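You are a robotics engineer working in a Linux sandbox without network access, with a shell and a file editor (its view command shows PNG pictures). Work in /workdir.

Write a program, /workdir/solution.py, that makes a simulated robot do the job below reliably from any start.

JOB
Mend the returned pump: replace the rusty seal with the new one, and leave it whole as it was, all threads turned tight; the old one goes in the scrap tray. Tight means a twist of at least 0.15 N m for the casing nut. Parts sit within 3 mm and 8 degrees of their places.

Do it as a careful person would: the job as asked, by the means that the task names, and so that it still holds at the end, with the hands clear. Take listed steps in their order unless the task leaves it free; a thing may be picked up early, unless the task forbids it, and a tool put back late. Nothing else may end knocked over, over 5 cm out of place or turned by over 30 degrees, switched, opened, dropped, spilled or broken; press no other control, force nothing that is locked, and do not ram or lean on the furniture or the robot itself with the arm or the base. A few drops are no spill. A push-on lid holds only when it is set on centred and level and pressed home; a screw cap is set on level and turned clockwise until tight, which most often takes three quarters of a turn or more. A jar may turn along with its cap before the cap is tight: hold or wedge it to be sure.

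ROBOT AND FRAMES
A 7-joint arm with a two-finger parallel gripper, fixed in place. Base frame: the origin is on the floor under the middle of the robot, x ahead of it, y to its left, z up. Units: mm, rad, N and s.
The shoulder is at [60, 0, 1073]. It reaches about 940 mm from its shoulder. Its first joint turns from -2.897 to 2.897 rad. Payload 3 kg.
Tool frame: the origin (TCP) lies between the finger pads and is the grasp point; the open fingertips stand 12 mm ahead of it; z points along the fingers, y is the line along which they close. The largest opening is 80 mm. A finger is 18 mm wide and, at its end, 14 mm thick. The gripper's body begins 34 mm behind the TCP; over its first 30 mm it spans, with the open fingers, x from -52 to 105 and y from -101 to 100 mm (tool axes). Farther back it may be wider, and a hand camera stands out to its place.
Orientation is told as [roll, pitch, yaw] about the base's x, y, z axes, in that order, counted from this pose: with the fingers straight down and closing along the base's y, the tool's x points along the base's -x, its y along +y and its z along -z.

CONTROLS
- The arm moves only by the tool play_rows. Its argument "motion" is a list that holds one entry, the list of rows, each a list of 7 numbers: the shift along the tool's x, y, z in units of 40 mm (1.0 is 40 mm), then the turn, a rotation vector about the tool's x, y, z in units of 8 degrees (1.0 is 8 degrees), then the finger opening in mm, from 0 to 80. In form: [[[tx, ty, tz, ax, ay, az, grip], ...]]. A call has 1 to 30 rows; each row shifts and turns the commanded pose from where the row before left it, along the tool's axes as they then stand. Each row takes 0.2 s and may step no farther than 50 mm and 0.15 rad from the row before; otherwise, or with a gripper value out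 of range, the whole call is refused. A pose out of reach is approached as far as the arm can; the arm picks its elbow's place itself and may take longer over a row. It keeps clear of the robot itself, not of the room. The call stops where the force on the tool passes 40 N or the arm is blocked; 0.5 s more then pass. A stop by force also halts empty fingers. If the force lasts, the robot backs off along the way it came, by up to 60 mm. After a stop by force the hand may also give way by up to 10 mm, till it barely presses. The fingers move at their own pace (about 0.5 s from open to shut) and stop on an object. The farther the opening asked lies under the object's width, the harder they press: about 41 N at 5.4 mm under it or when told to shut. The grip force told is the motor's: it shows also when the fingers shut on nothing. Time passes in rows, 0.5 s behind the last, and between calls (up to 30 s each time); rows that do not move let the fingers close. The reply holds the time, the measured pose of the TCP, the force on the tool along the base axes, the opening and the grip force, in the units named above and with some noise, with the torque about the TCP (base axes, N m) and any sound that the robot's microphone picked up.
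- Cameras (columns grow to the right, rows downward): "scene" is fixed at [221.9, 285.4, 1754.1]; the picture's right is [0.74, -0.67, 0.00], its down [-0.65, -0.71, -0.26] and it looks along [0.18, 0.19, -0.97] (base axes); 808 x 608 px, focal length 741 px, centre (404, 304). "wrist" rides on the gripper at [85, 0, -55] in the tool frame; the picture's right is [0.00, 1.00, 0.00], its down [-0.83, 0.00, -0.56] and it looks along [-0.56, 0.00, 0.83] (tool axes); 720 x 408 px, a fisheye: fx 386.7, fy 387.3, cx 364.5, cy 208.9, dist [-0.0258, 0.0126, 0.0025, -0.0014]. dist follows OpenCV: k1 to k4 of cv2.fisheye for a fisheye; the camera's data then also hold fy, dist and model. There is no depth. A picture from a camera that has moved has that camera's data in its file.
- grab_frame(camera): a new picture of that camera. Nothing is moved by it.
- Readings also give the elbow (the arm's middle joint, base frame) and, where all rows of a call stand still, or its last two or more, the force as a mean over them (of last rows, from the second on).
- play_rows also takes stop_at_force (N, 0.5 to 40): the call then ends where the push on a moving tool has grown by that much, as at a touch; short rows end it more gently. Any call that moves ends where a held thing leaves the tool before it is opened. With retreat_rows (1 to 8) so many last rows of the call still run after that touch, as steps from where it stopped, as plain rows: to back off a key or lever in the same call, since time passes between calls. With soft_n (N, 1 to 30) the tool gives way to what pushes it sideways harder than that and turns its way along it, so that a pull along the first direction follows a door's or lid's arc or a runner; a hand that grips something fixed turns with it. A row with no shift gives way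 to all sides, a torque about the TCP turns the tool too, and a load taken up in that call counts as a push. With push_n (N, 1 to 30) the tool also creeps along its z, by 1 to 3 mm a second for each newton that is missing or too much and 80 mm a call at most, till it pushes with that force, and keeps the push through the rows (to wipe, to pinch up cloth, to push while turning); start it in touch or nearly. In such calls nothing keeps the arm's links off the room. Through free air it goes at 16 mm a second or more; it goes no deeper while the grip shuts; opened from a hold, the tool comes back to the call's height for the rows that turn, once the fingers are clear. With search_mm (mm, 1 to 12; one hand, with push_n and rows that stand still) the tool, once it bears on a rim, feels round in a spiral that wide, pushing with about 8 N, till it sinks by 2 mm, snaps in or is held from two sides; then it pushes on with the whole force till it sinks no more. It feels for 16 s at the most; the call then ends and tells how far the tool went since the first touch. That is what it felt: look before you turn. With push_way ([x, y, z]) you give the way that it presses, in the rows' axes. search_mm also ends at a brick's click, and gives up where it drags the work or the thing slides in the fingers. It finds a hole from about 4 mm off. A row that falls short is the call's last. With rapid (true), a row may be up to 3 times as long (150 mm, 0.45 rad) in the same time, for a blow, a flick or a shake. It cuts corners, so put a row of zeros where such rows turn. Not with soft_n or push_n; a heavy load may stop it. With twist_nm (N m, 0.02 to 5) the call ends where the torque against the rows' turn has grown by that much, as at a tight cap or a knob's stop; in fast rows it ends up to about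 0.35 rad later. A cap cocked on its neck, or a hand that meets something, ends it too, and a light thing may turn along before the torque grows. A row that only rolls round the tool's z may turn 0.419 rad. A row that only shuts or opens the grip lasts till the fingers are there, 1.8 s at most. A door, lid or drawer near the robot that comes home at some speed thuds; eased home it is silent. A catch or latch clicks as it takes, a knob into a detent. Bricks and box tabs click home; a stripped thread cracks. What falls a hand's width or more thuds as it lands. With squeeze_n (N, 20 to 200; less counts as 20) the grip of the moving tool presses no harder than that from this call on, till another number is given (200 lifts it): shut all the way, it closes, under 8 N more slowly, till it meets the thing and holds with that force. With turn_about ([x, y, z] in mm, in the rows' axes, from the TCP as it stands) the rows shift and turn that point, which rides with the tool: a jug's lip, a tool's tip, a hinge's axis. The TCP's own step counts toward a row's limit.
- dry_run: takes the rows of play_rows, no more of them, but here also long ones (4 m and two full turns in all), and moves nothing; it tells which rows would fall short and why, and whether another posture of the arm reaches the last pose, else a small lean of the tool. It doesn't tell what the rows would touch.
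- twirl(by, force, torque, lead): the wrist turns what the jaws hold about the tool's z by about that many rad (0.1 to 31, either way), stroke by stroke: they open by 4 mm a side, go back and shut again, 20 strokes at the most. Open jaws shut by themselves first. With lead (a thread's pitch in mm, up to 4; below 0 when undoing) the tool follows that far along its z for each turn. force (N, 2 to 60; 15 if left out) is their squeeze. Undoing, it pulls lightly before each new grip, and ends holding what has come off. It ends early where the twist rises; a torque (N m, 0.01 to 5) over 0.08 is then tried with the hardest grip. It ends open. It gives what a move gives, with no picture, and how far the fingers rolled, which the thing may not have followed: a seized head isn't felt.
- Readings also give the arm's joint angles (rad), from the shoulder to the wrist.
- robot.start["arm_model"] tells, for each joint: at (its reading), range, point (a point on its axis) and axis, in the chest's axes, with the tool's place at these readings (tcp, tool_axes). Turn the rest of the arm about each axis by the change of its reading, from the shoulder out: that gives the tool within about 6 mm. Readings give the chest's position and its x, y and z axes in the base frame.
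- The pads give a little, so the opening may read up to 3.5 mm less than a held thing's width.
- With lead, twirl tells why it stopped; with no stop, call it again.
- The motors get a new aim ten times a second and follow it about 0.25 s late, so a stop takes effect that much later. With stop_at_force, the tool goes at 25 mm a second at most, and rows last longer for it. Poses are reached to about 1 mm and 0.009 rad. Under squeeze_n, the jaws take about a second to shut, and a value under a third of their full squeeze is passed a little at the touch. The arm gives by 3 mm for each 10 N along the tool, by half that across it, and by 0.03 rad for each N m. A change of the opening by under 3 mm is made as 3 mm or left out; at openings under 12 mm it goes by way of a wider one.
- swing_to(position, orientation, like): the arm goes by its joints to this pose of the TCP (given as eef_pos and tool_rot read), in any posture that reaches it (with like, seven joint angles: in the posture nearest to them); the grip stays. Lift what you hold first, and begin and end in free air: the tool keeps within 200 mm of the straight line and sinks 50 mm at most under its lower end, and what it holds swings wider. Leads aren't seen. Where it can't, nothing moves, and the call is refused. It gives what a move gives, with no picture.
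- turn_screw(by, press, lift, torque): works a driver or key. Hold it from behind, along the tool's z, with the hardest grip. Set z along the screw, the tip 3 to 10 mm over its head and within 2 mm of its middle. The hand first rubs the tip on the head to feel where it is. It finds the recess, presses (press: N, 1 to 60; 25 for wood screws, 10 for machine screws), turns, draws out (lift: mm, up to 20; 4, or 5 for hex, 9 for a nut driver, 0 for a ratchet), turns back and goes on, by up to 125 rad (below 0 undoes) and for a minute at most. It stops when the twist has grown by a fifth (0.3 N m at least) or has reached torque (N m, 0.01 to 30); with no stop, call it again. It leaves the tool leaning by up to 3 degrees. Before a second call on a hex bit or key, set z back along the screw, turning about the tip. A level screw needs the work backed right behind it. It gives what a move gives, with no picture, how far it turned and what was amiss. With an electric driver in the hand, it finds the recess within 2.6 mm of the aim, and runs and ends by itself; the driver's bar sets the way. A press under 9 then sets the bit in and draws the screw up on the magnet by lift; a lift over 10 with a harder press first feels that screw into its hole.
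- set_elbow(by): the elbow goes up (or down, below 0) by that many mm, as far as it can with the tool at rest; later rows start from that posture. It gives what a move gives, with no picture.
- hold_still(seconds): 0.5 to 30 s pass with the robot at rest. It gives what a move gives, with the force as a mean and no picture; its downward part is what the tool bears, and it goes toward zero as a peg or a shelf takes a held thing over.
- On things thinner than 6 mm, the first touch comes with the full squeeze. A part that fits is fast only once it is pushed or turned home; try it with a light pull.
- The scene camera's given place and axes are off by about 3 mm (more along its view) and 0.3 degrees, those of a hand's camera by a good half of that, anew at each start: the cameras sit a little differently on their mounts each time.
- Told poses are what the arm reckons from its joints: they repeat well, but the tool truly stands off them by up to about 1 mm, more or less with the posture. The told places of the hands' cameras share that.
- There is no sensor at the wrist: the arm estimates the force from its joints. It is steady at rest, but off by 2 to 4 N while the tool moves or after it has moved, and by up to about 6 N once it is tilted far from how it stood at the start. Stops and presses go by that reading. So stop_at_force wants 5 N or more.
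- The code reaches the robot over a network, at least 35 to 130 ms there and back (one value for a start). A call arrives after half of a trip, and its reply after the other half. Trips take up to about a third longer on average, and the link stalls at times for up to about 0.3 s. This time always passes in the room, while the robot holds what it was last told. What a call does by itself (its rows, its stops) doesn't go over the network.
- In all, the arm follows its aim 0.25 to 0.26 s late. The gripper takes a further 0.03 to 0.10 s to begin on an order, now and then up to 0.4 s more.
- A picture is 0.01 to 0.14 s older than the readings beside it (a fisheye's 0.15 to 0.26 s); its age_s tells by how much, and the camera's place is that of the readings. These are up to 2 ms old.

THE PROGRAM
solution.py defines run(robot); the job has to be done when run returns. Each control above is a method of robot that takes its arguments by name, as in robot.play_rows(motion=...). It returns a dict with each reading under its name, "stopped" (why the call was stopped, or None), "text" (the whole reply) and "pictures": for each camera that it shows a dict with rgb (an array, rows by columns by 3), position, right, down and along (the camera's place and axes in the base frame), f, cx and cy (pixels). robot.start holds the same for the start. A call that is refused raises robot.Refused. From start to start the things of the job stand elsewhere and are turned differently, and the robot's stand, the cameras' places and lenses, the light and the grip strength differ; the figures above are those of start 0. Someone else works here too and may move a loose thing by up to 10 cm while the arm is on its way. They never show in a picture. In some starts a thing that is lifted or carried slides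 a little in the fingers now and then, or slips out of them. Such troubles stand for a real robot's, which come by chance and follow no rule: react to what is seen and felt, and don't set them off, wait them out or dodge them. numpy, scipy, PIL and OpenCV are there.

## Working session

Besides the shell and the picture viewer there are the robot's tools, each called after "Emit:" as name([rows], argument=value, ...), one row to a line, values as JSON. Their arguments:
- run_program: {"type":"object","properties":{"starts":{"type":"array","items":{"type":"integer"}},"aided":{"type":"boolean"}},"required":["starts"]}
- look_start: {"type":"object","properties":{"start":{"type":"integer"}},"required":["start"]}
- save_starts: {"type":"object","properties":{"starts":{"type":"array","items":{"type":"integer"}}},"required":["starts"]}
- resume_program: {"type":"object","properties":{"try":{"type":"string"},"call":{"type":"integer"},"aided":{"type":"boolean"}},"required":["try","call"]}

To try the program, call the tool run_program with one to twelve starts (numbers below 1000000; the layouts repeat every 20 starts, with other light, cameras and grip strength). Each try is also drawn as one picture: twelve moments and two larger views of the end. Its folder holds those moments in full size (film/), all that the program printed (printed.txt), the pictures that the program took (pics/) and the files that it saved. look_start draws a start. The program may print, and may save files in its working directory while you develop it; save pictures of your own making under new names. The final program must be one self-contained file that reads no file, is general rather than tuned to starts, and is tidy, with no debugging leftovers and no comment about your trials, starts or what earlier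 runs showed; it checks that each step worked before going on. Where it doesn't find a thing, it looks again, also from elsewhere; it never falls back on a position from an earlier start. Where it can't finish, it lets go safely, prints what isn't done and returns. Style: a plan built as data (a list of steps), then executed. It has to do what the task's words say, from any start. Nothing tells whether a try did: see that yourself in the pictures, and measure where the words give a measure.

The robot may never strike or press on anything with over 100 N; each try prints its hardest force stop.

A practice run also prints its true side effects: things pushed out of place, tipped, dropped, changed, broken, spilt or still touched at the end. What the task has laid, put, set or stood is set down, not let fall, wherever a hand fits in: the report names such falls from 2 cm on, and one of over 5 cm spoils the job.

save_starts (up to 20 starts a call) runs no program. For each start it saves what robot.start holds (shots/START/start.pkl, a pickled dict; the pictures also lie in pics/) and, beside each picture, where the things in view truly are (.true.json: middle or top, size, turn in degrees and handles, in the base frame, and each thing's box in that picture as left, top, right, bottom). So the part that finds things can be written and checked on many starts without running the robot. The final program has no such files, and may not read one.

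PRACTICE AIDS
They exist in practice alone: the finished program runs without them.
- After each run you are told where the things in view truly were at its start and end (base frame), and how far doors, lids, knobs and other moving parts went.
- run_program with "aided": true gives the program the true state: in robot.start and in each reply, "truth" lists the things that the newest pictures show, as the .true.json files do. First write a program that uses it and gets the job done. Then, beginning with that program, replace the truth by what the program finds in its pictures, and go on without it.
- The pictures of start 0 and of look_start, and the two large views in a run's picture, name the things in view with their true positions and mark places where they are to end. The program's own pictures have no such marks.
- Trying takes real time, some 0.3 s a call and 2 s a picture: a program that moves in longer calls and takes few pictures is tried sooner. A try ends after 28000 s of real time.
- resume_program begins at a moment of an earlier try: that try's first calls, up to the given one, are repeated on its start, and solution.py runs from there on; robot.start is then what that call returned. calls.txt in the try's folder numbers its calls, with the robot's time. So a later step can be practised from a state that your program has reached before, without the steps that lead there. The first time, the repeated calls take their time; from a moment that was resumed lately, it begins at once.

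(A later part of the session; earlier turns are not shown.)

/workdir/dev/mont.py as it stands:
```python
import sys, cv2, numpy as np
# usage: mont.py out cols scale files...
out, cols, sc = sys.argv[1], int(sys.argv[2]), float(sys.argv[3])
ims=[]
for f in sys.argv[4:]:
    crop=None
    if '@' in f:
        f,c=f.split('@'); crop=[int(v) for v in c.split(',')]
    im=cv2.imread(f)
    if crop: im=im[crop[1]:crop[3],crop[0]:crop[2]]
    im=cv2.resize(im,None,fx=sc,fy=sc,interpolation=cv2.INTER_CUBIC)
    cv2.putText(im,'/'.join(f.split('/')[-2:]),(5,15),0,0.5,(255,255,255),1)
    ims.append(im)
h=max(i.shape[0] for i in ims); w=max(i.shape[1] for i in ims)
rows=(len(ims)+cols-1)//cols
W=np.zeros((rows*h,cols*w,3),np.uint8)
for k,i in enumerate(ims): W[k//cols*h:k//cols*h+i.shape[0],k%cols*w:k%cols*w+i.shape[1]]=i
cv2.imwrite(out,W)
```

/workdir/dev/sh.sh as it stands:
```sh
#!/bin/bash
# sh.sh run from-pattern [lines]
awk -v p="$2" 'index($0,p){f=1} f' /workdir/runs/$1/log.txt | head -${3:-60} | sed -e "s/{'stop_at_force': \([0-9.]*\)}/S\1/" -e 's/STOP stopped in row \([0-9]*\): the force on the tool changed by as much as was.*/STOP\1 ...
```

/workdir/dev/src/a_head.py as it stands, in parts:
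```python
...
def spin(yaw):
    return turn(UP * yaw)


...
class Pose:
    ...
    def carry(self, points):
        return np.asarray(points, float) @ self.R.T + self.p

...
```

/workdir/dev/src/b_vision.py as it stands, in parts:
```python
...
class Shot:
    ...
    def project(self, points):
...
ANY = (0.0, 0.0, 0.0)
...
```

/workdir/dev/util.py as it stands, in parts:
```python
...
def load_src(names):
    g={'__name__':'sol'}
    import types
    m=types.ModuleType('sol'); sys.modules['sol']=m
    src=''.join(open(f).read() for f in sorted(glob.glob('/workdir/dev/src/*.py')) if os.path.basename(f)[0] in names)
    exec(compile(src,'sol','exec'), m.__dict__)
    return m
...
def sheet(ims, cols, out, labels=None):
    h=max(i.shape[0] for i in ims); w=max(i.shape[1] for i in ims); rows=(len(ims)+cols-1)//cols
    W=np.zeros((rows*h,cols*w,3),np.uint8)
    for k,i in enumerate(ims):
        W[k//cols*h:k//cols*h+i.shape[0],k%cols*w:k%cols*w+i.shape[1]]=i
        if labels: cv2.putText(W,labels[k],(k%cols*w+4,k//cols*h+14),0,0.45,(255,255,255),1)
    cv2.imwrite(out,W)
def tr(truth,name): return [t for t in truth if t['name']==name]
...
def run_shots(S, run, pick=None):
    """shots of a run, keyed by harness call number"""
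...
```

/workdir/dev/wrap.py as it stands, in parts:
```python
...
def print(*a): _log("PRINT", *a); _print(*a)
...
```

Emit:
run_program(starts=[17,15,0,6,2,8,9,19], aided=true)

```text
start 17: the program ran to its end; ended at 951 s after 537 calls; force stops 1, the hardest at 40 N; side effects: none; picture: runs/024_start17/film.png
truly, at the start (base frame, mm): new seal middle [312.0, 441.0, 747.0], turned -79.0 degrees; casing cover middle [461.0, 404.0, 862.0], turned -45.0 degrees; casing nut middle [486.0, 430.0, 883.0], turned -45.0 degrees; casing nut middle [406.0, 408.0, 883.0], turned -45.0 degrees; casing nut middle [465.0, 350.0, 883.0], turned -45.0 degrees; scrap top [672.0, 332.0, 744.0], turned -45.0 degrees; returned pump middle [453.0, 396.0, 818.0], turned -45.0 degrees; seal change leaflet middle [509.0, 669.0, 873.0], turned -40.0 degrees
truly, at the end (base frame, mm): casing cover middle [461.0, 405.0, 862.0], turned -45.0 degrees; casing nut middle [487.0, 431.0, 883.0], turned -45.0 degrees; casing nut middle [406.0, 409.0, 883.0], turned 145.0 degrees; casing nut middle [465.0, 350.0, 883.0], turned 143.0 degrees; rusty seal middle [673.0, 332.0, 751.0], turned -107.0 degrees; scrap top [672.0, 332.0, 744.0], turned -45.0 degrees; returned pump middle [453.0, 397.0, 818.0], turned -45.0 degrees; scrap tray middle [672.0, 332.0, 754.0], turned -45.0 degrees; seal change leaflet middle [509.0, 669.0, 873.0], turned -40.0 degrees
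fit_on_shaft impeller: the impeller does not go onto the shaft
fit_on_shaft impeller: the impeller does not go onto the shaft
fit_on_shaft impeller: the impeller does not go onto the shaft
The pump has its new seal and is closed tight.

start 15: the program ran to its end; ended at 430 s after 203 calls; force stops 0; side effects: none; picture: runs/024_start15/film.png
truly, at the start (base frame, mm): new seal middle [597.0, 331.0, 747.0], turned -11.0 degrees; casing cover middle [531.0, 404.0, 862.0], turned -45.0 degrees; casing nut middle [557.0, 430.0, 883.0], turned -45.0 degrees; casing nut middle [477.0, 409.0, 883.0], turned -45.0 degrees; casing nut middle [536.0, 350.0, 883.0], turned -45.0 degrees; scrap top [742.0, 333.0, 744.0], turned -45.0 degrees; returned pump middle [523.0, 396.0, 818.0], turned -45.0 degrees
truly, at the end (base frame, mm): new seal middle [597.0, 331.0, 747.0], turned -11.0 degrees; vaned impeller middle [660.0, 240.0, 745.0], turned -74.0 degrees; casing cover middle [360.0, 575.0, 772.0], turned -44.0 degrees; impeller clip middle [561.0, 535.0, 746.0], turned -119.0 degrees; casing nut middle [492.0, 539.0, 747.0], turned 17.0 degrees; casing nut middle [572.0, 259.0, 747.0], turned 64.0 degrees; casing nut middle [379.0, 427.0, 747.0], turned -66.0 degrees; rusty seal middle [743.0, 332.0, 751.0], turned -123.0 degrees; scrap top [742.0, 333.0, 744.0], turned -45.0 degrees; scrap tray middle [742.0, 333.0, 754.0], turned -45.0 degrees; returned pump middle [523.0, 396.0, 818.0], turned -44.0 degrees; seal change leaflet middle [801.0, 646.0, 873.0], turned -48.0 degrees
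fit_on_shaft new seal: there is no room for the hand at the new seal
fit_on_shaft new seal: there is no room for the hand at the new seal
fit_on_shaft new seal: there is no room for the hand at the new seal
fit_on_shaft new seal: there is no room for the hand at the new seal
Not done: fit_on_shaft new seal; fit_on_shaft impeller; fit_on_shaft clip; fit_cover cover; screw_on nut 1; screw_on nut 2; screw_on nut 3; withdraw

start 0: the program ran to its end; ended at 650 s after 386 calls; force stops 1, the hardest at 40 N; side effects: rp clip is still touched; picture: runs/024_start0/film.png
truly, at the start (base frame, mm): new seal middle [388.0, 747.0, 747.0], turned 158.0 degrees; casing cover middle [390.0, 475.0, 862.0], turned -45.0 degrees; casing nut middle [416.0, 501.0, 883.0], turned -45.0 degrees; casing nut middle [335.0, 479.0, 883.0], turned -45.0 degrees; casing nut middle [394.0, 420.0, 883.0], turned -45.0 degrees; scrap top [601.0, 403.0, 744.0], turned -45.0 degrees
truly, at the end (base frame, mm): vaned impeller middle [382.0, 468.0, 850.0], turned -149.0 degrees; casing cover middle [287.0, 637.0, 772.0], turned -44.0 degrees; impeller clip middle [381.0, 469.0, 912.0], turned -44.0 degrees; casing nut middle [508.0, 542.0, 747.0], turned 156.0 degrees; casing nut middle [421.0, 326.0, 747.0], turned 42.0 degrees; casing nut middle [236.0, 457.0, 747.0], turned -71.0 degrees; rusty seal middle [603.0, 403.0, 751.0], turned -129.0 degrees; scrap top [601.0, 403.0, 744.0], turned -45.0 degrees; returned pump middle [381.0, 467.0, 818.0], turned -44.0 degrees; scrap tray middle [601.0, 403.0, 754.0], turned -45.0 degrees; seal change leaflet middle [680.0, 691.0, 873.0], turned -46.0 degrees
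fit_on_shaft new seal: the new seal does not go onto the shaft
fit_on_shaft clip: the clip has shifted in the fingers
fit_on_shaft clip: the clip has shifted in the fingers
fit_on_shaft clip: the clip has shifted in the fingers
fit_on_shaft clip: the clip has shifted in the fingers
Not done: fit_on_shaft clip; fit_cover cover; screw_on nut 1; screw_on nut 2; screw_on nut 3; withdraw

start 6: the program ran to its end; ended at 1026 s after 581 calls; force stops 0; side effects: none; picture: runs/024_start6/film.png
truly, at the start (base frame, mm): new seal middle [748.0, -130.0, 747.0], turned 151.0 degrees; casing cover middle [561.0, -40.0, 862.0], turned -90.0 degrees; casing nut middle [598.0, -40.0, 883.0], turned -90.0 degrees; casing nut middle [526.0, 2.0, 883.0], turned -90.0 degrees; casing nut middle [526.0, -82.0, 883.0], turned -90.0 degrees; scrap top [660.0, -240.0, 744.0], turned -90.0 degrees; returned pump middle [550.0, -40.0, 818.0], turned -90.0 degrees; scrap tray middle [660.0, -240.0, 754.0], turned -90.0 degrees
truly, at the end (base frame, mm): casing cover middle [562.0, -40.0, 862.0], turned -92.0 degrees; casing nut middle [598.0, -41.0, 883.0], turned 46.0 degrees; casing nut middle [528.0, 3.0, 883.0], turned 104.0 degrees; casing nut middle [524.0, -80.0, 883.0], turned 100.0 degrees; rusty seal middle [661.0, -241.0, 751.0], turned 174.0 degrees; scrap top [660.0, -240.0, 744.0], turned -90.0 degrees; returned pump middle [550.0, -39.0, 818.0], turned -92.0 degrees; scrap tray middle [660.0, -240.0, 754.0], turned -90.0 degrees
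fit_on_shaft new seal: the new seal has shifted in the fingers
fit_on_shaft impeller: the impeller does not go onto the shaft
fit_on_shaft impeller: the impeller does not go onto the shaft
screw_on nut 2: nut 2 does not go onto its stud
screw_on nut 2: nut 2 does not go onto its stud
The pump has its new seal and is closed tight.

start 2: the program ran to its end; ended at 643 s after 389 calls; force stops 1, the hardest at 40 N; side effects: rp impeller is still touched; picture: runs/024_start2/film.png
truly, at the start (base frame, mm): new seal middle [411.0, 421.0, 747.0], turned 11.0 degrees; casing cover middle [531.0, 404.0, 862.0], turned -45.0 degrees; casing nut middle [557.0, 430.0, 883.0], turned -45.0 degrees; casing nut middle [477.0, 409.0, 883.0], turned -45.0 degrees; casing nut middle [536.0, 350.0, 883.0], turned -45.0 degrees; scrap top [608.0, 299.0, 744.0], turned -127.0 degrees; returned pump middle [523.0, 396.0, 818.0], turned -45.0 degrees
truly, at the end (base frame, mm): new seal middle [523.0, 397.0, 838.0], turned -86.0 degrees; vaned impeller middle [523.0, 397.0, 867.0], turned -44.0 degrees; casing cover middle [301.0, 550.0, 772.0], turned -45.0 degrees; casing nut middle [428.0, 507.0, 747.0], turned -82.0 degrees; casing nut middle [492.0, 540.0, 747.0], turned 13.0 degrees; casing nut middle [668.0, 407.0, 747.0], turned 143.0 degrees; rusty seal middle [614.0, 304.0, 751.0], turned -16.0 degrees; scrap top [608.0, 299.0, 744.0], turned -127.0 degrees; returned pump middle [523.0, 396.0, 818.0], turned -45.0 degrees; scrap tray middle [608.0, 299.0, 754.0], turned -127.0 degrees; seal change leaflet middle [701.0, 693.0, 873.0], turned -29.0 degrees
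fit_on_shaft new seal: the new seal does not go onto the shaft
fit_on_shaft impeller: the impeller does not go onto the shaft
fit_on_shaft impeller: the impeller does not go onto the shaft
fit_on_shaft impeller: the impeller does not go onto the shaft
fit_on_shaft impeller: the impeller does not go onto the shaft
Not done: fit_on_shaft impeller; fit_on_shaft clip; fit_cover cover; screw_on nut 1; screw_on nut 2; screw_on nut 3; withdraw

start 8: the program ran to its end; ended at 564 s after 342 calls; force stops 0; side effects: none; picture: runs/024_start8/film.png
truly, at the start (base frame, mm): new seal middle [569.0, 249.0, 747.0], turned -62.0 degrees; casing cover middle [496.0, 369.0, 862.0], turned -45.0 degrees; casing nut middle [522.0, 395.0, 883.0], turned -45.0 degrees; casing nut middle [441.0, 373.0, 883.0], turned -45.0 degrees; casing nut middle [500.0, 314.0, 883.0], turned -45.0 degrees; scrap top [572.0, 503.0, 744.0], turned -18.0 degrees; returned pump middle [488.0, 361.0, 818.0], turned -45.0 degrees
truly, at the end (base frame, mm): vaned impeller middle [488.0, 361.0, 850.0], turned -44.0 degrees; casing cover middle [402.0, 463.0, 780.0], turned -160.0 degrees; impeller clip middle [488.0, 361.0, 862.0], turned -45.0 degrees; casing nut middle [344.0, 386.0, 747.0], turned -74.0 degrees; casing nut middle [620.0, 299.0, 747.0], turned 74.0 degrees; casing nut middle [420.0, 491.0, 747.0], turned -76.0 degrees; rusty seal middle [574.0, 503.0, 751.0], turned -45.0 degrees; scrap top [572.0, 503.0, 744.0], turned -18.0 degrees; returned pump middle [488.0, 361.0, 818.0], turned -45.0 degrees; scrap tray middle [572.0, 503.0, 754.0], turned -18.0 degrees; seal change leaflet middle [701.0, 674.0, 873.0], turned -49.0 degrees
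fit_cover cover: the part slipped out of the fingers
fit_cover cover: there is no room for the hand at the cover
fit_cover cover: there is no room for the hand at the cover
fit_cover cover: there is no room for the hand at the cover
Not done: fit_cover cover; screw_on nut 1; screw_on nut 2; screw_on nut 3; withdraw

start 9: the program ran to its end; ended at 941 s after 485 calls; force stops 0; side effects: none; picture: runs/024_start9/film.png
truly, at the start (base frame, mm): new seal middle [345.0, 616.0, 747.0], turned -43.0 degrees; casing cover middle [390.0, 404.0, 862.0], turned -45.0 degrees; casing nut middle [416.0, 430.0, 883.0], turned -45.0 degrees; casing nut middle [335.0, 409.0, 883.0], turned -45.0 degrees; casing nut middle [394.0, 350.0, 883.0], turned -45.0 degrees; scrap top [601.0, 333.0, 744.0], turned -45.0 degrees
truly, at the end (base frame, mm): casing cover middle [390.0, 404.0, 862.0], turned -45.0 degrees; casing nut middle [416.0, 430.0, 883.0], turned 70.0 degrees; casing nut middle [336.0, 409.0, 883.0], turned 174.0 degrees; casing nut middle [394.0, 350.0, 883.0], turned -177.0 degrees; rusty seal middle [601.0, 334.0, 751.0], turned -74.0 degrees; scrap top [601.0, 333.0, 744.0], turned -45.0 degrees; returned pump middle [382.0, 396.0, 818.0], turned -45.0 degrees; scrap tray middle [601.0, 333.0, 754.0], turned -45.0 degrees
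park nut 3: the part slipped out of the fingers
fit_on_shaft clip: the clip has shifted in the fingers
fit_cover cover: the cover has shifted in the fingers
The pump has its new seal and is closed tight.

start 19: the program ran to its end; ended at 837 s after 439 calls; force stops 0; side effects: none; picture: runs/024_start19/film.png
truly, at the start (base frame, mm): new seal middle [238.0, 534.0, 747.0], turned 18.0 degrees; casing cover middle [425.0, 439.0, 862.0], turned -45.0 degrees; casing nut middle [451.0, 465.0, 883.0], turned -45.0 degrees; casing nut middle [371.0, 444.0, 883.0], turned -45.0 degrees; casing nut middle [430.0, 385.0, 883.0], turned -45.0 degrees; scrap top [636.0, 368.0, 744.0], turned -45.0 degrees; returned pump middle [417.0, 431.0, 818.0], turned -45.0 degrees; scrap tray middle [636.0, 368.0, 754.0], turned -45.0 degrees; seal change leaflet middle [532.0, 711.0, 873.0], turned -29.0 degrees
truly, at the end (base frame, mm): casing cover middle [426.0, 440.0, 862.0], turned -46.0 degrees; casing nut middle [452.0, 466.0, 883.0], turned 79.0 degrees; casing nut middle [371.0, 445.0, 883.0], turned 55.0 degrees; casing nut middle [356.0, 495.0, 747.0], turned -53.0 degrees; rusty seal middle [637.0, 368.0, 751.0], turned -133.0 degrees; scrap top [636.0, 368.0, 744.0], turned -45.0 degrees; returned pump middle [417.0, 432.0, 818.0], turned -46.0 degrees; seal change leaflet middle [532.0, 711.0, 873.0], turned -29.0 degrees
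fit_cover cover: the part slipped out of the fingers
screw_on nut 3: the jaws shut to 0.0 mm instead of 22 mm
screw_on nut 3: there is no room for the hand at the nut 3
screw_on nut 3: there is no room for the hand at the nut 3
screw_on nut 3: there is no room for the hand at the nut 3
Not done: screw_on nut 3; withdraw
```

```bash
cd /workdir && dev/sh.sh 024_start17 "STEP ('fit_on_shaft', 'impeller')" 400 | grep -v "rows[0-9]*  p" | grep -A9 "FIT measure_held" | grep -v "^--" | sed -n 1,62p | cut -c1-140
```

```text
  FIT measure_held pics[255] p[453.25,395.96,908.16] d[-0.3,0.67,-0.52] yaw45.23 tilt1.1 met0.35 
  FIT measure_held pics[255] p[453.34,395.58,908.24] d[-0.08,-0.19,0.06] yaw45.24 tilt0.1 met0.34 
 <measure_held impeller hand [-0.12,0.17,13.66] tilt0.3 | vaned impeller:[454,396,913]/y-44/t0
  FIT measure_pump pics[255] p[452.28,396.11,740.42] d[0.13,0.08,0.0] yaw45.35 tilt0.0 met0.63 
  #256 rows3 S10 p[452.7,395.9,894.9] a[0.2,-0.1,0.8] r[0.005,-0.002,1.841] F[0.1,0.6,-2.3] m-0.17 w54.4/29.9 e1347  
  #257 rows1 S10 p[453.0,395.9,886.8] a[0.5,-0.1,0.7] r[0.005,-0.002,1.84] F[0.5,1.7,-2.2] m-0.21 w54.4/29.6 e1344  
  #258 rows1 S10 p[452.8,395.7,880.9] a[0.3,-0.3,0.3] r[0.007,-0.002,1.832] F[0.7,0.1,-3.0] m-0.04 w54.4/29.9 e1342  
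 <line_up impeller hand [-0.12,0.17,13.66] tilt0.3 | vaned impeller:[453,396,872]/y-45/t0
  #259 rows11 S8.0 p[452.4,395.7,872.4] a[-0.2,-0.2,13.5] r[0.007,-0.002,1.831] F[0.2,-2.1,-4.3] m0.07 w54.4/30.3 e1338 STOP7
PRINT fit_on_shaft impeller: the impeller does not go onto the shaft
  #266 rows3 S10 p[535.2,188.0,766.1] a[0.3,0.4,0.0] r[0.002,0.0,1.834] F[0.9,0.1,-2.0] m0.17 w54.4/30.3 e1307  
  FIT measure_held pics[283] p[453.09,395.93,907.38] d[-0.28,0.23,-0.24] yaw44.81 tilt2.3 met0.34 
  FIT measure_held pics[283] p[453.31,395.2,907.93] d[-0.13,-0.26,-0.19] yaw44.84 tilt0.0 met0.31 
 <measure_held impeller hand [0.3,0.26,14.27] tilt0.2 | vaned impeller:[453,396,913]/y-44/t0
  FIT measure_pump pics[283] p[452.31,395.9,740.42] d[0.04,-0.21,0.0] yaw45.28 tilt0.0 met0.61 
  #284 rows3 S10 p[453.0,397.0,895.2] a[0.5,0.7,0.5] r[0.002,0.002,1.834] F[0.3,0.7,-2.0] m0.1 w54.4/30.4 e1347  
  #285 rows1 S10 p[452.3,395.9,887.1] a[-0.2,-0.4,0.4] r[0.002,0.002,1.834] F[-0.4,0.9,-1.6] m-0.04 w54.4/30.7 e1344  
  #286 rows1 S10 p[452.8,396.6,881.0] a[0.3,0.3,-0.2] r[0.004,0.002,1.832] F[2.4,0.9,-1.7] m-0.03 w54.4/29.7 e1341  
 <line_up impeller hand [0.3,0.26,14.27] tilt0.2 | vaned impeller:[453,397,872]/y-45/t0
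  #287 rows11 S8.0 p[452.6,396.2,876.0] a[0.0,-0.2,16.2] r[0.004,0.002,1.832] F[1.1,-1.2,-0.4] m-0.01 w54.4/30.3 e1339 STOP6
PRINT fit_on_shaft impeller: the impeller does not go onto the shaft
  #299 rows3 S10 p[535.3,188.1,766.8] a[0.4,0.1,0.1] r[0.002,0.002,1.832] F[0.7,-1.5,-2.6] m0.12 w54.4/29.8 e1307  
  FIT measure_held pics[316] p[453.06,396.13,907.84] d[0.01,0.57,-0.57] yaw44.26 tilt1.1 met0.32 
  FIT measure_held pics[316] p[453.14,395.86,907.94] d[0.09,0.3,0.03] yaw44.26 tilt0.3 met0.35 
 <measure_held impeller hand [-0.2,0.2,13.66] tilt0.2 | vaned impeller:[453,396,913]/y-45/t0
  FIT measure_pump pics[316] p[452.31,396.13,740.42] d[-0.01,0.23,0.0] yaw45.33 tilt0.0 met0.64 
  #317 rows3 S10 p[452.5,396.3,894.0] a[-0.0,0.3,-0.1] r[-0.007,-0.002,1.838] F[0.1,-0.3,-2.0] m0.14 w54.7/29.8 e1347  
  #318 rows1 S10 p[451.9,395.8,886.0] a[-0.6,-0.2,-0.1] r[0.0,0.004,1.838] F[-1.4,1.1,-2.3] m0.13 w54.7/30.0 e1344  
  #319 rows1 S10 p[453.1,395.6,880.5] a[0.6,-0.4,-0.1] r[0.0,0.005,1.838] F[-0.6,-1.7,-2.7] m0.17 w54.7/29.7 e1341  
 <line_up impeller hand [-0.2,0.2,13.66] tilt0.2 | vaned impeller:[453,396,872]/y-45/t0
  #320 rows11 S8.0 p[453.1,395.8,875.8] a[0.4,-0.1,16.7] r[0.0,0.004,1.838] F[-1.0,0.6,0.0] m0.19 w54.7/29.5 e1339 STOP5
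PRINT fit_on_shaft impeller: the impeller does not go onto the shaft
  #334 rows3 S10 p[534.4,187.3,766.8] a[-0.5,-0.2,0.7] r[-0.003,0.0,1.838] F[-0.2,-0.8,-2.6] m0.2 w54.7/30.3 e1307  
  FIT measure_held pics[351] p[452.57,396.6,907.68] d[0.23,0.03,0.13] yaw44.37 tilt1.4 met0.34 
  FIT measure_held pics[351] p[452.77,396.01,907.98] d[0.24,0.12,-0.09] yaw44.38 tilt0.1 met0.33 
 <measure_held impeller hand [0.43,0.04,13.52] tilt0.4 | vaned impeller:[453,396,913]/y-45/t0
  FIT measure_pump pics[351] p[452.18,396.24,740.42] d[-0.12,0.11,0.0] yaw45.33 tilt0.0 met0.63 
  #352 rows3 S10 p[452.3,397.0,893.5] a[0.2,0.2,-0.4] r[0.003,0.005,1.838] F[0.4,0.6,-2.5] m0.2 w54.4/29.9 e1346  
  #353 rows1 S10 p[451.9,396.5,886.2] a[-0.2,-0.3,0.3] r[0.002,0.005,1.836] F[1.7,-1.5,-2.8] m0.0 w54.4/29.9 e1343  
  #354 rows1 S10 p[452.0,396.7,880.3] a[-0.1,-0.1,-0.1] r[0.002,0.005,1.838] F[0.0,-0.6,-2.8] m0.05 w54.4/30.2 e1341  
 <line_up impeller hand [0.43,0.04,13.52] tilt0.4 | vaned impeller:[452,397,872]/y-45/t0
  #355 rows11 S8.0 p[452.3,396.6,861.5] a[0.2,-0.1,2.5] r[0.002,0.005,1.838] F[-0.6,-1.4,1.7] m0.26 w54.4/29.3 e1333  
 <release impeller pump [452.67,396.11,845.78] tilt0.1 | vaned impeller:[453,396,850]/y-45/t0
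  #363 rows4 S12.0 p[452.0,396.1,868.5] a[-0.2,-0.2,1.6] r[-0.005,0.0,1.838] F[-1.9,-1.6,2.7] m0.06 w12.9/0.1 e1337  
  FIT measure_held pics[382] p[452.52,394.91,909.46] d[0.38,-1.06,0.75] yaw45.22 tilt5.1 met0.75 
  FIT measure_held pics[382] p[452.02,396.84,908.21] d[-0.13,0.91,0.01] yaw45.33 tilt0.2 met0.61 
 <measure_held clip hand [-1.01,-0.0,13.7] tilt0.3 | impeller clip:[452,397,914]/y-45/t0
  FIT measure_pump pics[382] p[452.38,396.12,740.42] d[0.19,-0.12,0.0] yaw45.37 tilt0.0 met0.55 
  #383 rows3 S10 p[453.1,395.5,894.4] a[0.5,0.4,0.3] r[0.0,-0.005,1.839] F[2.8,0.8,-0.8] m0.4 w17.0/29.5 e1347  
  #384 rows1 S10 p[453.0,394.9,886.1] a[0.4,-0.2,-0.0] r[-0.005,0.003,1.838] F[1.4,-1.4,-0.1] m0.13 w17.0/30.0 e1344  
  #385 rows1 S10 p[452.1,394.9,881.2] a[-0.5,-0.2,0.6] r[-0.005,0.002,1.84] F[0.4,-0.7,-1.4] m0.11 w17.0/30.0 e1342  
 <line_up clip hand [-1.01,-0.0,13.7] tilt0.3 | impeller clip:[452,396,873]/y-45/t1
  #386 rows6 S28.0 p[452.8,395.1,871.4] a[0.3,0.1,1.7] r[-0.005,0.002,1.84] F[1.3,-0.6,1.5] m0.05 w17.0/29.9 e1338  
 <release clip pump [452.35,396.45,856.81] tilt0.1 | impeller clip:[453,396,862]/y-46/t0
  #397 rows4 S30.0 p[452.6,396.1,880.8] a[0.2,0.0,1.4] r[-0.002,-0.003,1.841] F[0.7,-0.6,0.0] m0.09 w4.1/0.3 e1341  
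  FIT measure_held pics[421] p[451.98,396.0,878.56] d[-0.05,0.31,0.03] yaw45.45 tilt0.1 met0.54 
  FIT measure_held pics[421] p[451.97,395.98,878.46] d[-0.06,0.3,0.42] yaw45.45 tilt0.0 met0.55 
 <measure_held cover hand [0.11,0.63,60.84] tilt0.1 | casing cover:[460,404,910]/y-45/t0
  FIT measure_pump pics[421] p[452.14,396.11,740.42] d[-0.24,-0.01,0.0] yaw46.31 tilt0.0 met0.56 
  #422 rows1 S10 p[452.4,395.7,930.4] a[-0.2,-0.1,0.1] r[-0.001,0.002,0.81] F[0.7,-1.4,-4.8] m0.14 w25.8/30.2 e1362  
  #423 rows1 S10 p[452.5,395.7,922.2] a[-0.1,-0.1,-0.1] r[-0.002,0.001,0.808] F[0.8,-1.5,-4.6] m0.14 w25.8/30.3 e1360  
  #424 rows1 S10 p[452.5,396.0,916.6] a[-0.1,0.2,-0.2] r[-0.002,0.0,0.81] F[-0.4,0.2,-4.7] m0.18 w25.8/30.1 e1358  
```

```bash
cd /workdir && dev/sh.sh 024_start17 "STEP ('fit_on_shaft', 'impeller')" 400 | grep -A8 "<line_up impeller" | cut -c1-140;  grep -h "STOP" runs/024_start{17,0,2}/log.txt | grep -v "changed by as much" | cut -c1-260
```

```text
 <line_up impeller hand [-0.12,0.17,13.66] tilt0.3 | vaned impeller:[453,396,872]/y-45/t0
  #259 rows11 S8.0 p[452.4,395.7,872.4] a[-0.2,-0.2,13.5] r[0.007,-0.002,1.831] F[0.2,-2.1,-4.3] m0.07 w54.4/30.3 e1338 STOP7
  #260 rows2  p[452.4,395.8,872.4] a[0.0,0.1,2.8] r[0.005,-0.002,1.833] F[0.3,-2.0,1.3] m0.06 w54.4/29.6 e1338  
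  #261 rows1  p[452.7,395.8,871.2] a[0.3,0.1,2.7] r[0.005,-0.002,1.833] F[0.4,-2.3,2.4] m0.06 w54.4/29.8 e1338  
  #262 rows1  p[452.7,395.8,871.2] a[0.3,0.1,1.1] r[0.005,-0.002,1.833] F[1.5,-1.4,-0.7] m0.07 w54.4/30.0 e1338  
PRINT fit_on_shaft impeller: the impeller does not go onto the shaft
  #263 rows2  p[452.7,395.4,940.1] a[0.3,-0.3,0.1] r[0.009,-0.002,1.831] F[1.9,-0.1,-3.4] m0.04 w54.4/30.0 e1363  
  #264 rows5  p[535.5,188.3,940.6] a[0.6,0.7,0.6] r[0.002,0.0,1.834] F[-0.5,1.0,-2.0] m-0.06 w54.4/30.3 e1381  
  #265 rows4  p[536.3,188.1,794.9] a[1.4,0.5,0.8] r[0.0,0.0,1.834] F[-1.3,0.8,-2.8] m-0.03 w54.4/30.5 e1323  
--
 <line_up impeller hand [0.3,0.26,14.27] tilt0.2 | vaned impeller:[453,397,872]/y-45/t0
  #287 rows11 S8.0 p[452.6,396.2,876.0] a[0.0,-0.2,16.2] r[0.004,0.002,1.832] F[1.1,-1.2,-0.4] m-0.01 w54.4/30.3 e1339 STOP6
  #288 rows2  p[452.7,396.2,875.5] a[0.1,0.0,1.5] r[0.002,0.002,1.832] F[1.1,-0.8,1.8] m0.02 w54.4/30.0 e1339  
  #289 rows1  p[452.7,396.1,874.1] a[0.1,-0.1,1.5] r[0.002,0.002,1.834] F[0.5,-0.2,2.3] m0.02 w54.4/29.5 e1339  
  #290 rows1  p[452.4,396.2,873.4] a[-0.2,0.0,2.0] r[0.002,0.002,1.834] F[-0.3,-0.5,2.3] m0.03 w54.4/30.4 e1338  
  #291 rows1  p[452.5,396.2,872.6] a[-0.1,0.0,2.4] r[0.002,0.002,1.834] F[-1.0,-1.5,2.5] m0.04 w54.4/30.0 e1338  
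  #292 rows1  p[452.6,396.3,871.1] a[0.0,0.1,2.0] r[0.002,0.002,1.834] F[-0.5,-1.2,2.9] m0.0 w54.4/29.6 e1337  
  #293 rows1  p[452.5,396.1,870.1] a[-0.1,-0.1,2.0] r[0.002,0.002,1.834] F[-0.4,-1.3,3.2] m0.06 w54.4/29.9 e1337  
  #294 rows1  p[452.5,396.1,868.6] a[-0.1,-0.1,1.5] r[0.004,0.002,1.834] F[0.5,-2.3,3.4] m0.06 w54.4/30.1 e1336  
--
 <line_up impeller hand [-0.2,0.2,13.66] tilt0.2 | vaned impeller:[453,396,872]/y-45/t0
  #320 rows11 S8.0 p[453.1,395.8,875.8] a[0.4,-0.1,16.7] r[0.0,0.004,1.838] F[-1.0,0.6,0.0] m0.19 w54.7/29.5 e1339 STOP5
  #321 rows2  p[452.9,395.8,875.6] a[-0.2,0.0,1.4] r[0.0,0.004,1.838] F[-1.7,0.6,1.9] m0.18 w54.7/29.9 e1339  
  #322 rows1  p[452.8,395.9,874.2] a[-0.3,0.1,1.0] r[0.0,0.004,1.836] F[-1.0,-0.5,1.6] m0.29 w54.7/29.6 e1339  
  #323 rows1  p[452.6,396.0,873.7] a[-0.5,0.2,1.6] r[0.0,0.004,1.838] F[-0.6,-1.4,2.1] m0.29 w54.7/30.2 e1338  
  #324 rows1  p[452.7,395.8,872.5] a[-0.4,0.0,1.4] r[0.0,0.004,1.836] F[0.4,-2.0,2.1] m0.29 w54.7/29.8 e1338  
  #325 rows1  p[452.7,396.0,871.6] a[-0.4,0.2,1.4] r[0.0,0.004,1.838] F[0.6,-2.6,1.5] m0.28 w54.7/29.8 e1338  
  #326 rows1  p[452.6,395.8,870.7] a[-0.5,0.0,1.7] r[0.0,0.004,1.838] F[-0.4,-0.4,1.8] m0.21 w54.7/29.8 e1337  
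  #327 rows1  p[452.4,395.9,869.7] a[-0.7,0.1,1.7] r[0.0,0.004,1.838] F[1.0,-1.4,1.7] m0.22 w54.7/29.2 e1337  
--
 <line_up impeller hand [0.43,0.04,13.52] tilt0.4 | vaned impeller:[452,397,872]/y-45/t0
  #355 rows11 S8.0 p[452.3,396.6,861.5] a[0.2,-0.1,2.5] r[0.002,0.005,1.838] F[-0.6,-1.4,1.7] m0.26 w54.4/29.3 e1333  
  #356 rows1  p[452.5,396.5,860.4] a[0.4,-0.2,2.4] r[0.002,0.005,1.838] F[-0.2,-1.8,1.4] m0.26 w54.4/29.7 e1332  
  #357 rows1  p[452.6,396.7,859.5] a[0.5,-0.0,2.6] r[0.002,0.005,1.838] F[0.1,-2.4,1.7] m0.2 w54.4/29.8 e1332  
  #358 rows1  p[452.6,396.6,859.3] a[0.5,-0.1,1.1] r[0.002,0.005,1.838] F[0.6,-1.4,-1.2] m0.17 w54.4/30.0 e1332  
  #359 rows1  p[452.3,396.6,858.2] a[0.2,-0.1,-0.0] r[0.002,0.005,1.838] F[0.0,0.6,-1.3] m0.28 w70.4/0.1 e1331  
 <release impeller pump [452.67,396.11,845.78] tilt0.1 | vaned impeller:[453,396,850]/y-45/t0
  #360 rows1  p[452.5,395.9,880.7] a[0.3,-0.3,-0.0] r[0.002,0.005,1.838] F[1.5,-2.0,-0.1] m0.04 w70.4/0.0 e1341  
  #361 rows1  p[452.4,395.9,880.7] a[0.1,-0.2,-0.0] r[-0.005,0.0,1.838] F[-0.7,-0.5,-0.4] m-0.04 w12.6/0.0 e1342  
  #97 rows8 {'stop_at_force': 6} t209.0 p[535.5,275.6,754.2] a[0.4,0.2,4.1] r[-0.007,0.003,2.201] F[-0.9,-0.3,-0.7] m0.07 w20.7/30.0 q[0.5,0.03,-1.64] e1289 STOP stopped in row 8: the force on the tool passed its limit at 40 N (the  
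  #462 twirl {'by': 3.0, 'lead': 1.0, 'force': 30, 'torque': 0.18} t749.9 p[486.4,431.2,890.9] a[0.3,0.6,0.5] r[0.0,0.005,-2.056] F[-0.8,-0.1,-0.4] m0.04 w32.6/0.0 q[-0.04,0.88,-3.03] e1300 STOP the twist at the wrist rose to the torque asked for ['fingers rol
  #501 twirl {'by': 3.0, 'lead': 1.0, 'force': 30, 'torque': 0.18} t850.8 p[406.2,408.7,891.0] a[-0.1,-0.1,0.6] r[0.0,0.005,-1.995] F[-0.7,1.4,-0.5] m0.02 w32.6/0.1 q[-0.05,0.91,-3.08] e1345 STOP the twist at the wrist rose to the torque asked for ['fingers ro
  #535 twirl {'by': 3.0, 'lead': 1.0, 'force': 30, 'torque': 0.18} t948.3 p[465.3,350.6,891.0] a[0.0,-0.1,0.6] r[-0.004,0.0,-2.147] F[0.1,0.7,0.4] m-0.01 w33.0/0.0 q[-0.16,0.87,-3.11] e1347 STOP the twist at the wrist rose to the torque asked for ['fingers rol
  #225 rows2  t437.8 p[382.1,467.1,862.2] a[0.1,1.0,9.4] r[-0.002,0.33,1.843] F[0.1,1.3,-0.4] m-0.12 w24.0/41.1 q[0.23,0.89,-0.29] e1283 STOP stopped in row 2: the force on the tool passed its limit at 40 N (the  
  #337 rows8 {'stop_at_force': 6} t578.6 p[364.4,419.9,754.6] a[-0.2,0.4,4.0] r[-0.002,-0.002,-0.262] F[0.4,-1.2,-2.4] m0.21 w54.3/39.6 q[0.82,0.1,1.33] e1301 STOP stopped in row 8: the force on the tool passed its limit at 40 N (the  
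```

```bash
cd /workdir && cat > dev/t10.py <<'EOF'
from util import *
S=load_src('abcde'); D=S.Drum; ANY=S.ANY
sh,meta=run_shots(S,'024_start15')
ims=[]
print(tr(list(sh.values())[3].truth,'returned pump'))
pump=S.Pose(np.array([523.3,396,740.]),S.spin(np.radians(45)))
def box(x0,x1,y0,y1,z0,z1):
    P=[]
    for t in np.linspace(0,1,25):
        for a in (0,1):
            for b in (0,1):
                P+=[(x0+t*(x1-x0),(y0,y1)[a],(z0,z1)[b]),((x0,x1)[a],y0+t*(y1-y0),(z0,z1)[b]),((x0,x1)[a],(y0,y1)[b],z0+t*(z1-z0))]
    return np.array(P)
for n,s in list(sh.items()):
    if s.d['step']==('survey',) and n>3 and n<40:
        c=s.project(pump.p+60*S.UP); r=int(110*387/np.linalg.norm(pump.p+60*S.UP-s.origin))
        im=cv2.getRectSubPix(s.picture['rgb'][...,::-1].copy(),(2*r,2*r),tuple(map(float,c))); k=500/(2*r)
        im=cv2.resize(im,(500,500),interpolation=cv2.INTER_CUBIC); im=(255*(im/255.)**0.7).astype(np.uint8)
        for P,col in ((box(-62,62,-62,62,8,8),(0,255,255)),(box(-56,-36,-22,22,30,72),(255,0,255))):
            for q in s.project(pump.carry(P)):
                x,y=(q-c)*k+250; cv2.circle(im,(int(x),int(y)),1,col,-1)
        ims.append(im)
sheet(ims[:9],3,'/workdir/dev/o.png')
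EOF
cd dev; python3 t10.py
```

```text
[{'name': 'returned pump', 'centre': [523.0, 396.0, 818.0], 'size': [105.0, 112.0, 145.0], 'yaw': -45.0, 'tilt': 0, 'foot_top_z': [746.0, 891.0]}]
```

View /workdir/dev/o.png

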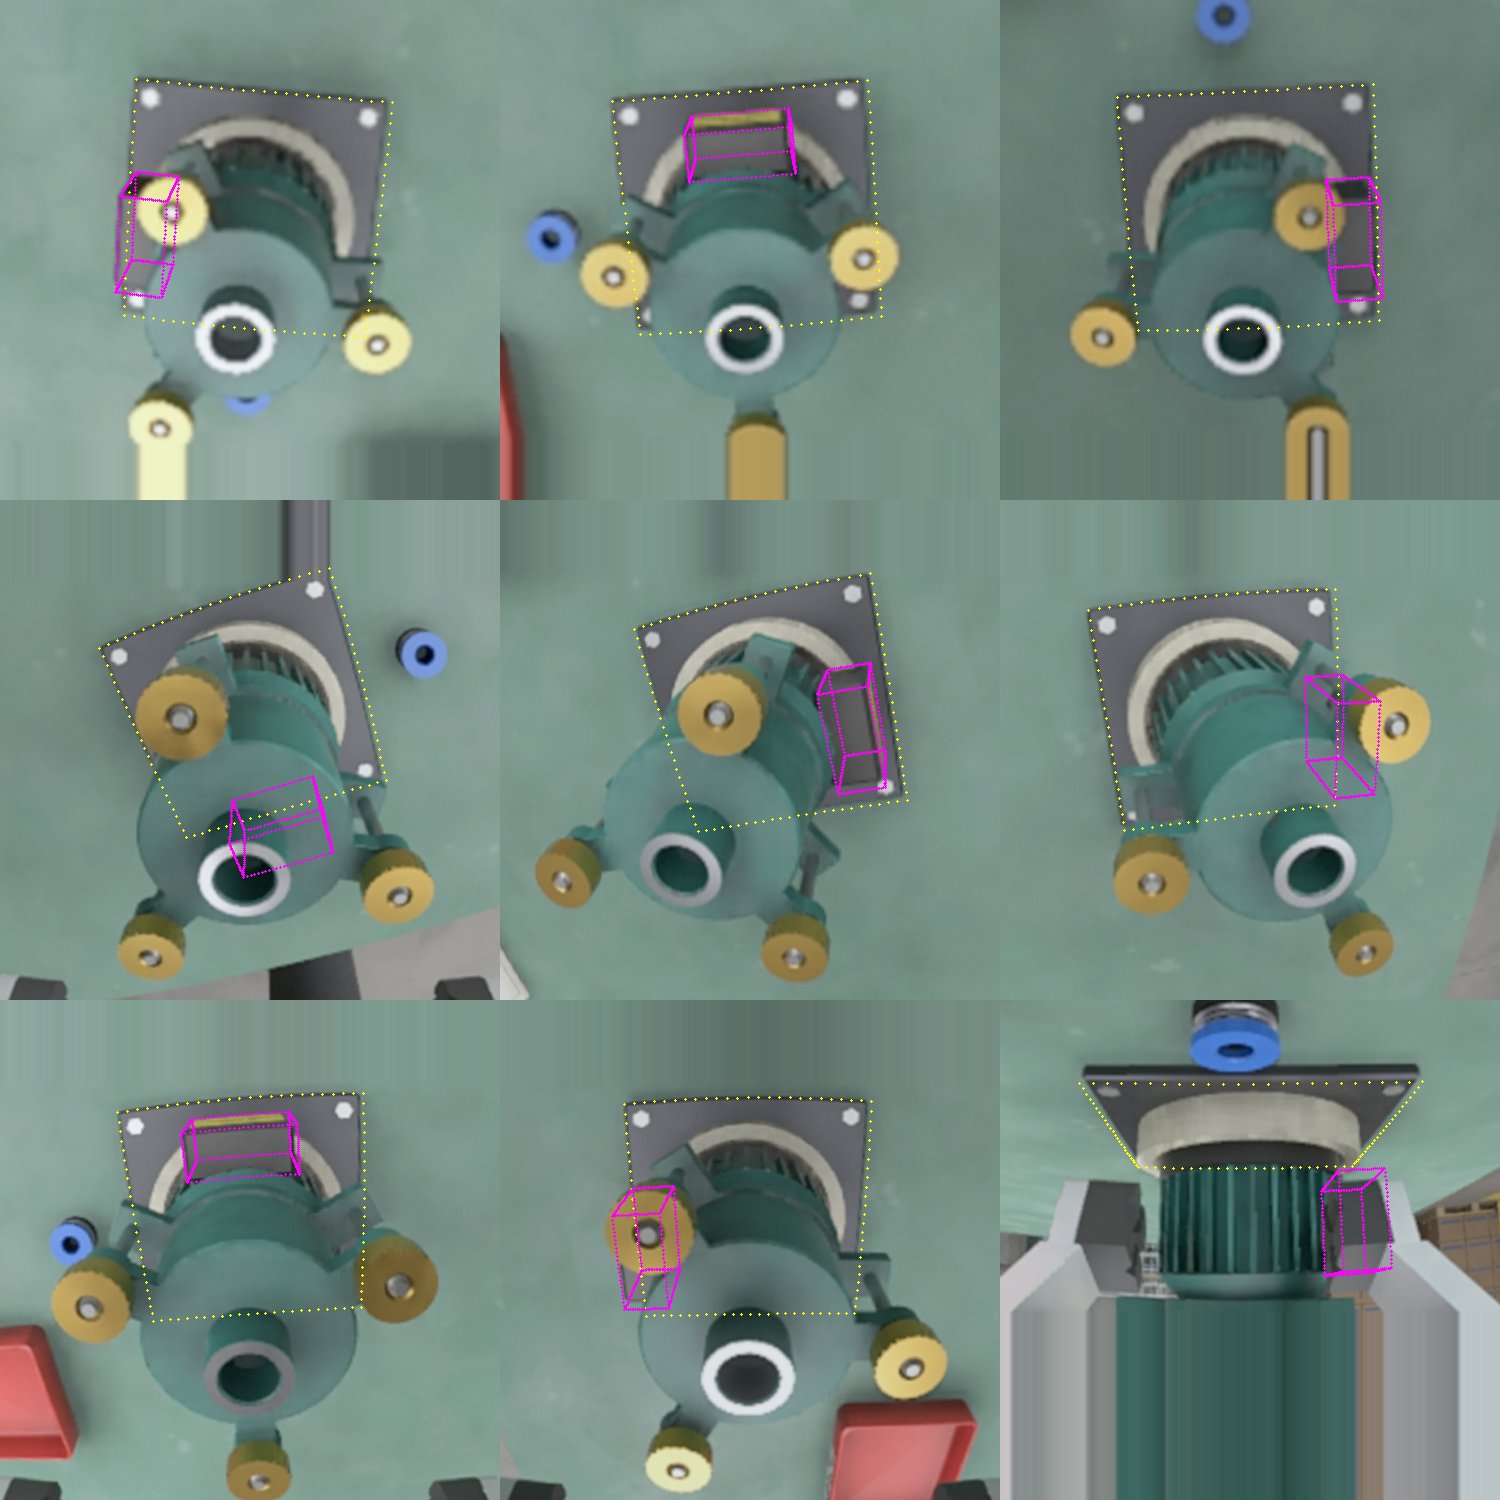

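```bash
cd /workdir && for s in 8 9 19; do echo == $s; grep -B5 -A1 "slipped" runs/024_start$s/log.txt | sed -e 's/ q\[[^]]*\]//' -e 's/STOP stopped/STOP/' | cut -c1-230; done; dev/sh.sh 024_start19 "STEP ('screw_on', 'nut 3" 30; python3 dev/mont.py dev/o.png 2 1 $(ls runs/024_start8/pics/*wrist.png | tail -2) $(ls runs/024_start19/pics/*wrist.png | tail -2)
```

```text
== 8
  #316 rows1  t533.8 p[280.4,513.4,802.1] a[-0.5,-0.7,-0.1] r[0.0,0.0,0.787] F[-3.4,-0.1,1.6] m0.04 w25.8/27.7 e1302  
 <take cover hand [-0.77,0.12,60.85] tilt0.0 | casing cover:[289,522,772]/y-45/t0 returned pump:[488,361,818]/y-45/t0
  #317 rows1  t534.7 p[280.3,513.3,827.1] a[-0.1,-0.1,-0.0] r[0.0,0.001,0.787] F[-0.3,1.7,-5.6] m0.14 w25.8/27.9 e1315  
  #318 rows4  t536.1 p[280.4,513.5,969.1] a[0.0,0.1,-5.9] r[0.0,0.0,0.787] F[-0.4,1.8,0.6] m0.12 w0.0/16.6 e1370 STOP in row 4: the held thing left the tool; the commanded pose is  
 <line_up cover hand [-0.77,0.12,60.85] tilt0.0 | casing cover:[404,475,780]/y-162/t151 returned pump:[488,361,818]/y-45/t0
PRINT fit_cover cover: the part slipped out of the fingers
  #319 rows3  t537.2 p[280.0,513.1,1069.9] a[-0.4,-0.4,-0.1] r[0.0,0.0,0.787] F[-1.7,0.9,0.6] m-0.02 w0.0/16.3 e1386  
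== 9
  #119 rows4  t290.2 p[394.2,350.4,914.3] a[-0.5,-0.1,-0.3] r[-0.002,-0.005,-2.283] F[0.4,-0.8,1.2] m-0.09 w20.5/30.4 e1381  
STEP ('park', 'nut 3') call 119 real 324
  #120 rows1  t291.1 p[395.3,350.4,940.2] a[0.8,-0.1,0.2] r[-0.002,-0.005,-2.283] F[-0.1,-0.2,1.5] m-0.26 w20.5/30.2 e1388  
  #121 rows7  t293.1 p[522.8,434.5,939.5] a[-0.2,1.1,-0.5] r[-0.002,-0.007,-3.066] F[-1.0,-0.2,1.5] m-0.15 w20.5/30.3 e1317  
  #122 rows4  t294.6 p[522.2,433.1,794.0] a[-0.8,-0.3,-0.2] r[-0.002,-0.007,-3.065] F[2.4,-0.7,0.6] m-0.07 w0.0/23.2 e1251 STOP in row 4: the held thing left the tool; the commanded pose is  
PRINT park nut 3: the part slipped out of the fingers
  #123 rows4  t296.0 p[522.2,432.6,940.0] a[0.0,-0.5,0.0] r[-0.002,-0.007,-3.065] F[0.7,0.2,1.0] m-0.09 w0.0/23.0 e1318  
== 19
  #315 rows2 {'stop_at_force': 10} t558.3 p[566.5,222.4,807.9] a[0.1,0.3,-0.4] r[0.002,0.0,0.794] F[1.0,0.1,1.5] m0.02 w45.6/0.0 e1307  
  #316 rows1 {'stop_at_force': 10} t559.2 p[566.6,222.4,801.2] a[0.2,0.3,-0.1] r[0.002,0.0,0.794] F[0.9,-0.5,0.5] m0.11 w45.6/0.1 e1304  
  #317 rows1  t560.2 p[566.3,222.5,801.0] a[-0.2,0.3,-0.3] r[-0.004,0.0,0.792] F[0.8,1.2,0.4] m0.03 w25.7/32.4 e1304  
 <take cover hand [0.2,-0.07,60.73] tilt0.2 | casing cover:[575,231,772]/y-45/t0 returned pump:[417,431,818]/y-45/t0
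  #318 rows1  t561.5 p[566.1,222.1,825.8] a[-0.2,-0.4,-0.2] r[-0.004,0.002,0.792] F[1.4,-0.8,-0.9] m0.04 w0.0/25.5 e1317 STOP in row 1: the held thing left the tool; the commanded pose is  
PRINT fit_cover cover: the part slipped out of the fingers
  #319 rows3  t562.3 p[565.7,221.8,855.4] a[-0.4,-0.3,-84.6] r[-0.004,0.0,0.792] F[1.1,-0.3,0.0] m-0.19 w0.0/24.9 e1332 STOP in row 1: the held thing left the tool; the commanded pose is  
STEP ('screw_on', 'nut 3') call 419 real 801
  #420 rows1  p[370.3,444.1,940.1] a[-0.5,-0.2,0.1] r[0.0,0.002,-1.969] F[1.2,0.3,0.1] m0.05 w33.5/0.1 e1289  
  #421 rows30  p[289.8,459.0,940.0] a[-0.1,0.0,0.0] r[0.0,-0.004,0.494] F[1.5,-0.8,-0.5] m0.02 w33.5/0.0 e1378  
  #422 rows6  p[274.6,462.1,940.2] a[0.9,0.2,0.2] r[-0.002,0.002,-0.269] F[2.5,-0.5,0.2] m0.1 w33.5/0.0 e1380  
  #423 rows3  p[273.8,462.8,813.0] a[0.1,0.9,-0.9] r[-0.002,0.002,-0.267] F[-0.1,-0.1,0.5] m0.05 w33.5/0.0 e1324  
  FIT examine pics[425] p[273.98,461.77,740.36] d[0.24,-0.13,-0.02] yaw165.20 tilt0.0 met0.77 
 <examine nut 3 bench [273.98,461.77,740.36] tilt0.0 | casing nut:[452,466,883]/y79/t0 casing nut:[371,445,883]/y55/t0 casing nut:[274,462,747]/y-63/t0
  #426 rows4 S10 p[274.3,461.8,775.8] a[0.3,0.0,-0.1] r[-0.002,0.002,-0.267] F[2.2,-0.6,1.3] m-0.05 w33.5/0.1 e1303  
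  #427 rows2 S10 p[274.4,461.3,760.8] a[0.4,-0.5,-0.1] r[-0.002,0.002,-0.267] F[1.4,-0.6,2.1] m-0.01 w33.5/0.1 e1296  
  #428 rows1 S10 p[273.4,462.0,753.8] a[-0.6,0.2,-0.1] r[0.005,-0.004,-0.265] F[1.9,-0.2,1.3] m-0.01 w33.5/0.1 e1293  
  #429 rows1  p[274.2,461.6,753.9] a[0.4,-0.2,0.1] r[0.005,-0.004,-0.265] F[1.9,0.3,1.5] m-0.03 w0.0/25.0 e1293  
 <take nut 3 bench [273.98,461.77,740.36] tilt0.0 | casing nut:[452,466,883]/y79/t0 casing nut:[371,445,883]/y55/t0 casing nut:[356,495,747]/y-53/t0
PRINT screw_on nut 3: the jaws shut to 0.0 mm instead of 22 mm
  #430 rows5  p[273.5,461.1,940.2] a[-0.3,-0.7,0.2] r[0.005,-0.003,-0.267] F[0.4,-0.7,1.3] m-0.24 w0.0/25.8 e1381  
  #431 rows1  p[273.4,461.8,940.1] a[-0.3,0.2,0.0] r[0.004,-0.003,-0.267] F[0.5,-0.4,1.4] m-0.22 w33.1/0.0 e1381  
  #432 rows3  p[273.7,462.0,813.9] a[-0.3,0.2,0.0] r[0.0,-0.004,-0.266] F[1.4,-0.6,0.3] m0.12 w33.1/0.0 e1329  
  FIT examine pics[434] p[264.78,458.12,740.36] d[-0.1,-0.15,-0.0] yaw165.20 tilt0.0 met0.01 
 <examine nut 3 bench [273.98,461.77,740.36] tilt0.0 | casing nut:[452,466,883]/y79/t0 casing nut:[371,445,883]/y55/t0 casing nut:[356,495,747]/y-53/t0
  #435 rows6  p[273.6,461.6,1069.9] a[-0.3,-0.2,-0.1] r[0.0,-0.004,-0.266] F[0.4,0.1,0.3] m0.01 w33.1/0.1 e1395  
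  #436 rows12  p[285.3,485.0,1069.2] a[0.7,0.2,-0.8] r[0.006,0.552,1.141] F[1.8,-0.1,1.4] m0.01 w33.1/0.1 e1337  
 <examine nut 3 bench [356.95,493.95,740.38] tilt0.0 | casing nut:[452,466,883]/y79/t0 casing nut:[371,445,883]/y55/t0 casing nut:[356,495,747]/y-53/t0
PRINT screw_on nut 3: there is no room for the hand at the nut 3
  #439 rows1  p[285.2,485.0,1069.2] a[0.4,0.2,-0.6] r[0.004,0.552,1.139] F[1.9,-0.1,1.4] m0.03 w44.9/0.1 e1337  
 <examine nut 3 bench [356.95,493.95,740.38] tilt0.0 | casing nut:[452,466,883]/y79/t0 casing nut:[371,445,883]/y55/t0 casing nut:[356,495,747]/y-53/t0
PRINT screw_on nut 3: there is no room for the hand at the nut 3
 <examine nut 3 bench [356.95,493.95,740.38] tilt0.0 | casing nut:[452,466,883]/y79/t0 casing nut:[371,445,883]/y55/t0 casing nut:[356,495,747]/y-53/t0
PRINT screw_on nut 3: there is no room for the hand at the nut 3
PRINT Not done: screw_on nut 3; withdraw
END 439 real 816 new seal:[418,433,838]/y17/t0 casing cover:[426,440,862]/y-46/t0 casing nut:[452,466,883]/y79/t0 casing nut:[371,445,883]/y55/t0 casing nut:[356,495,747]
```

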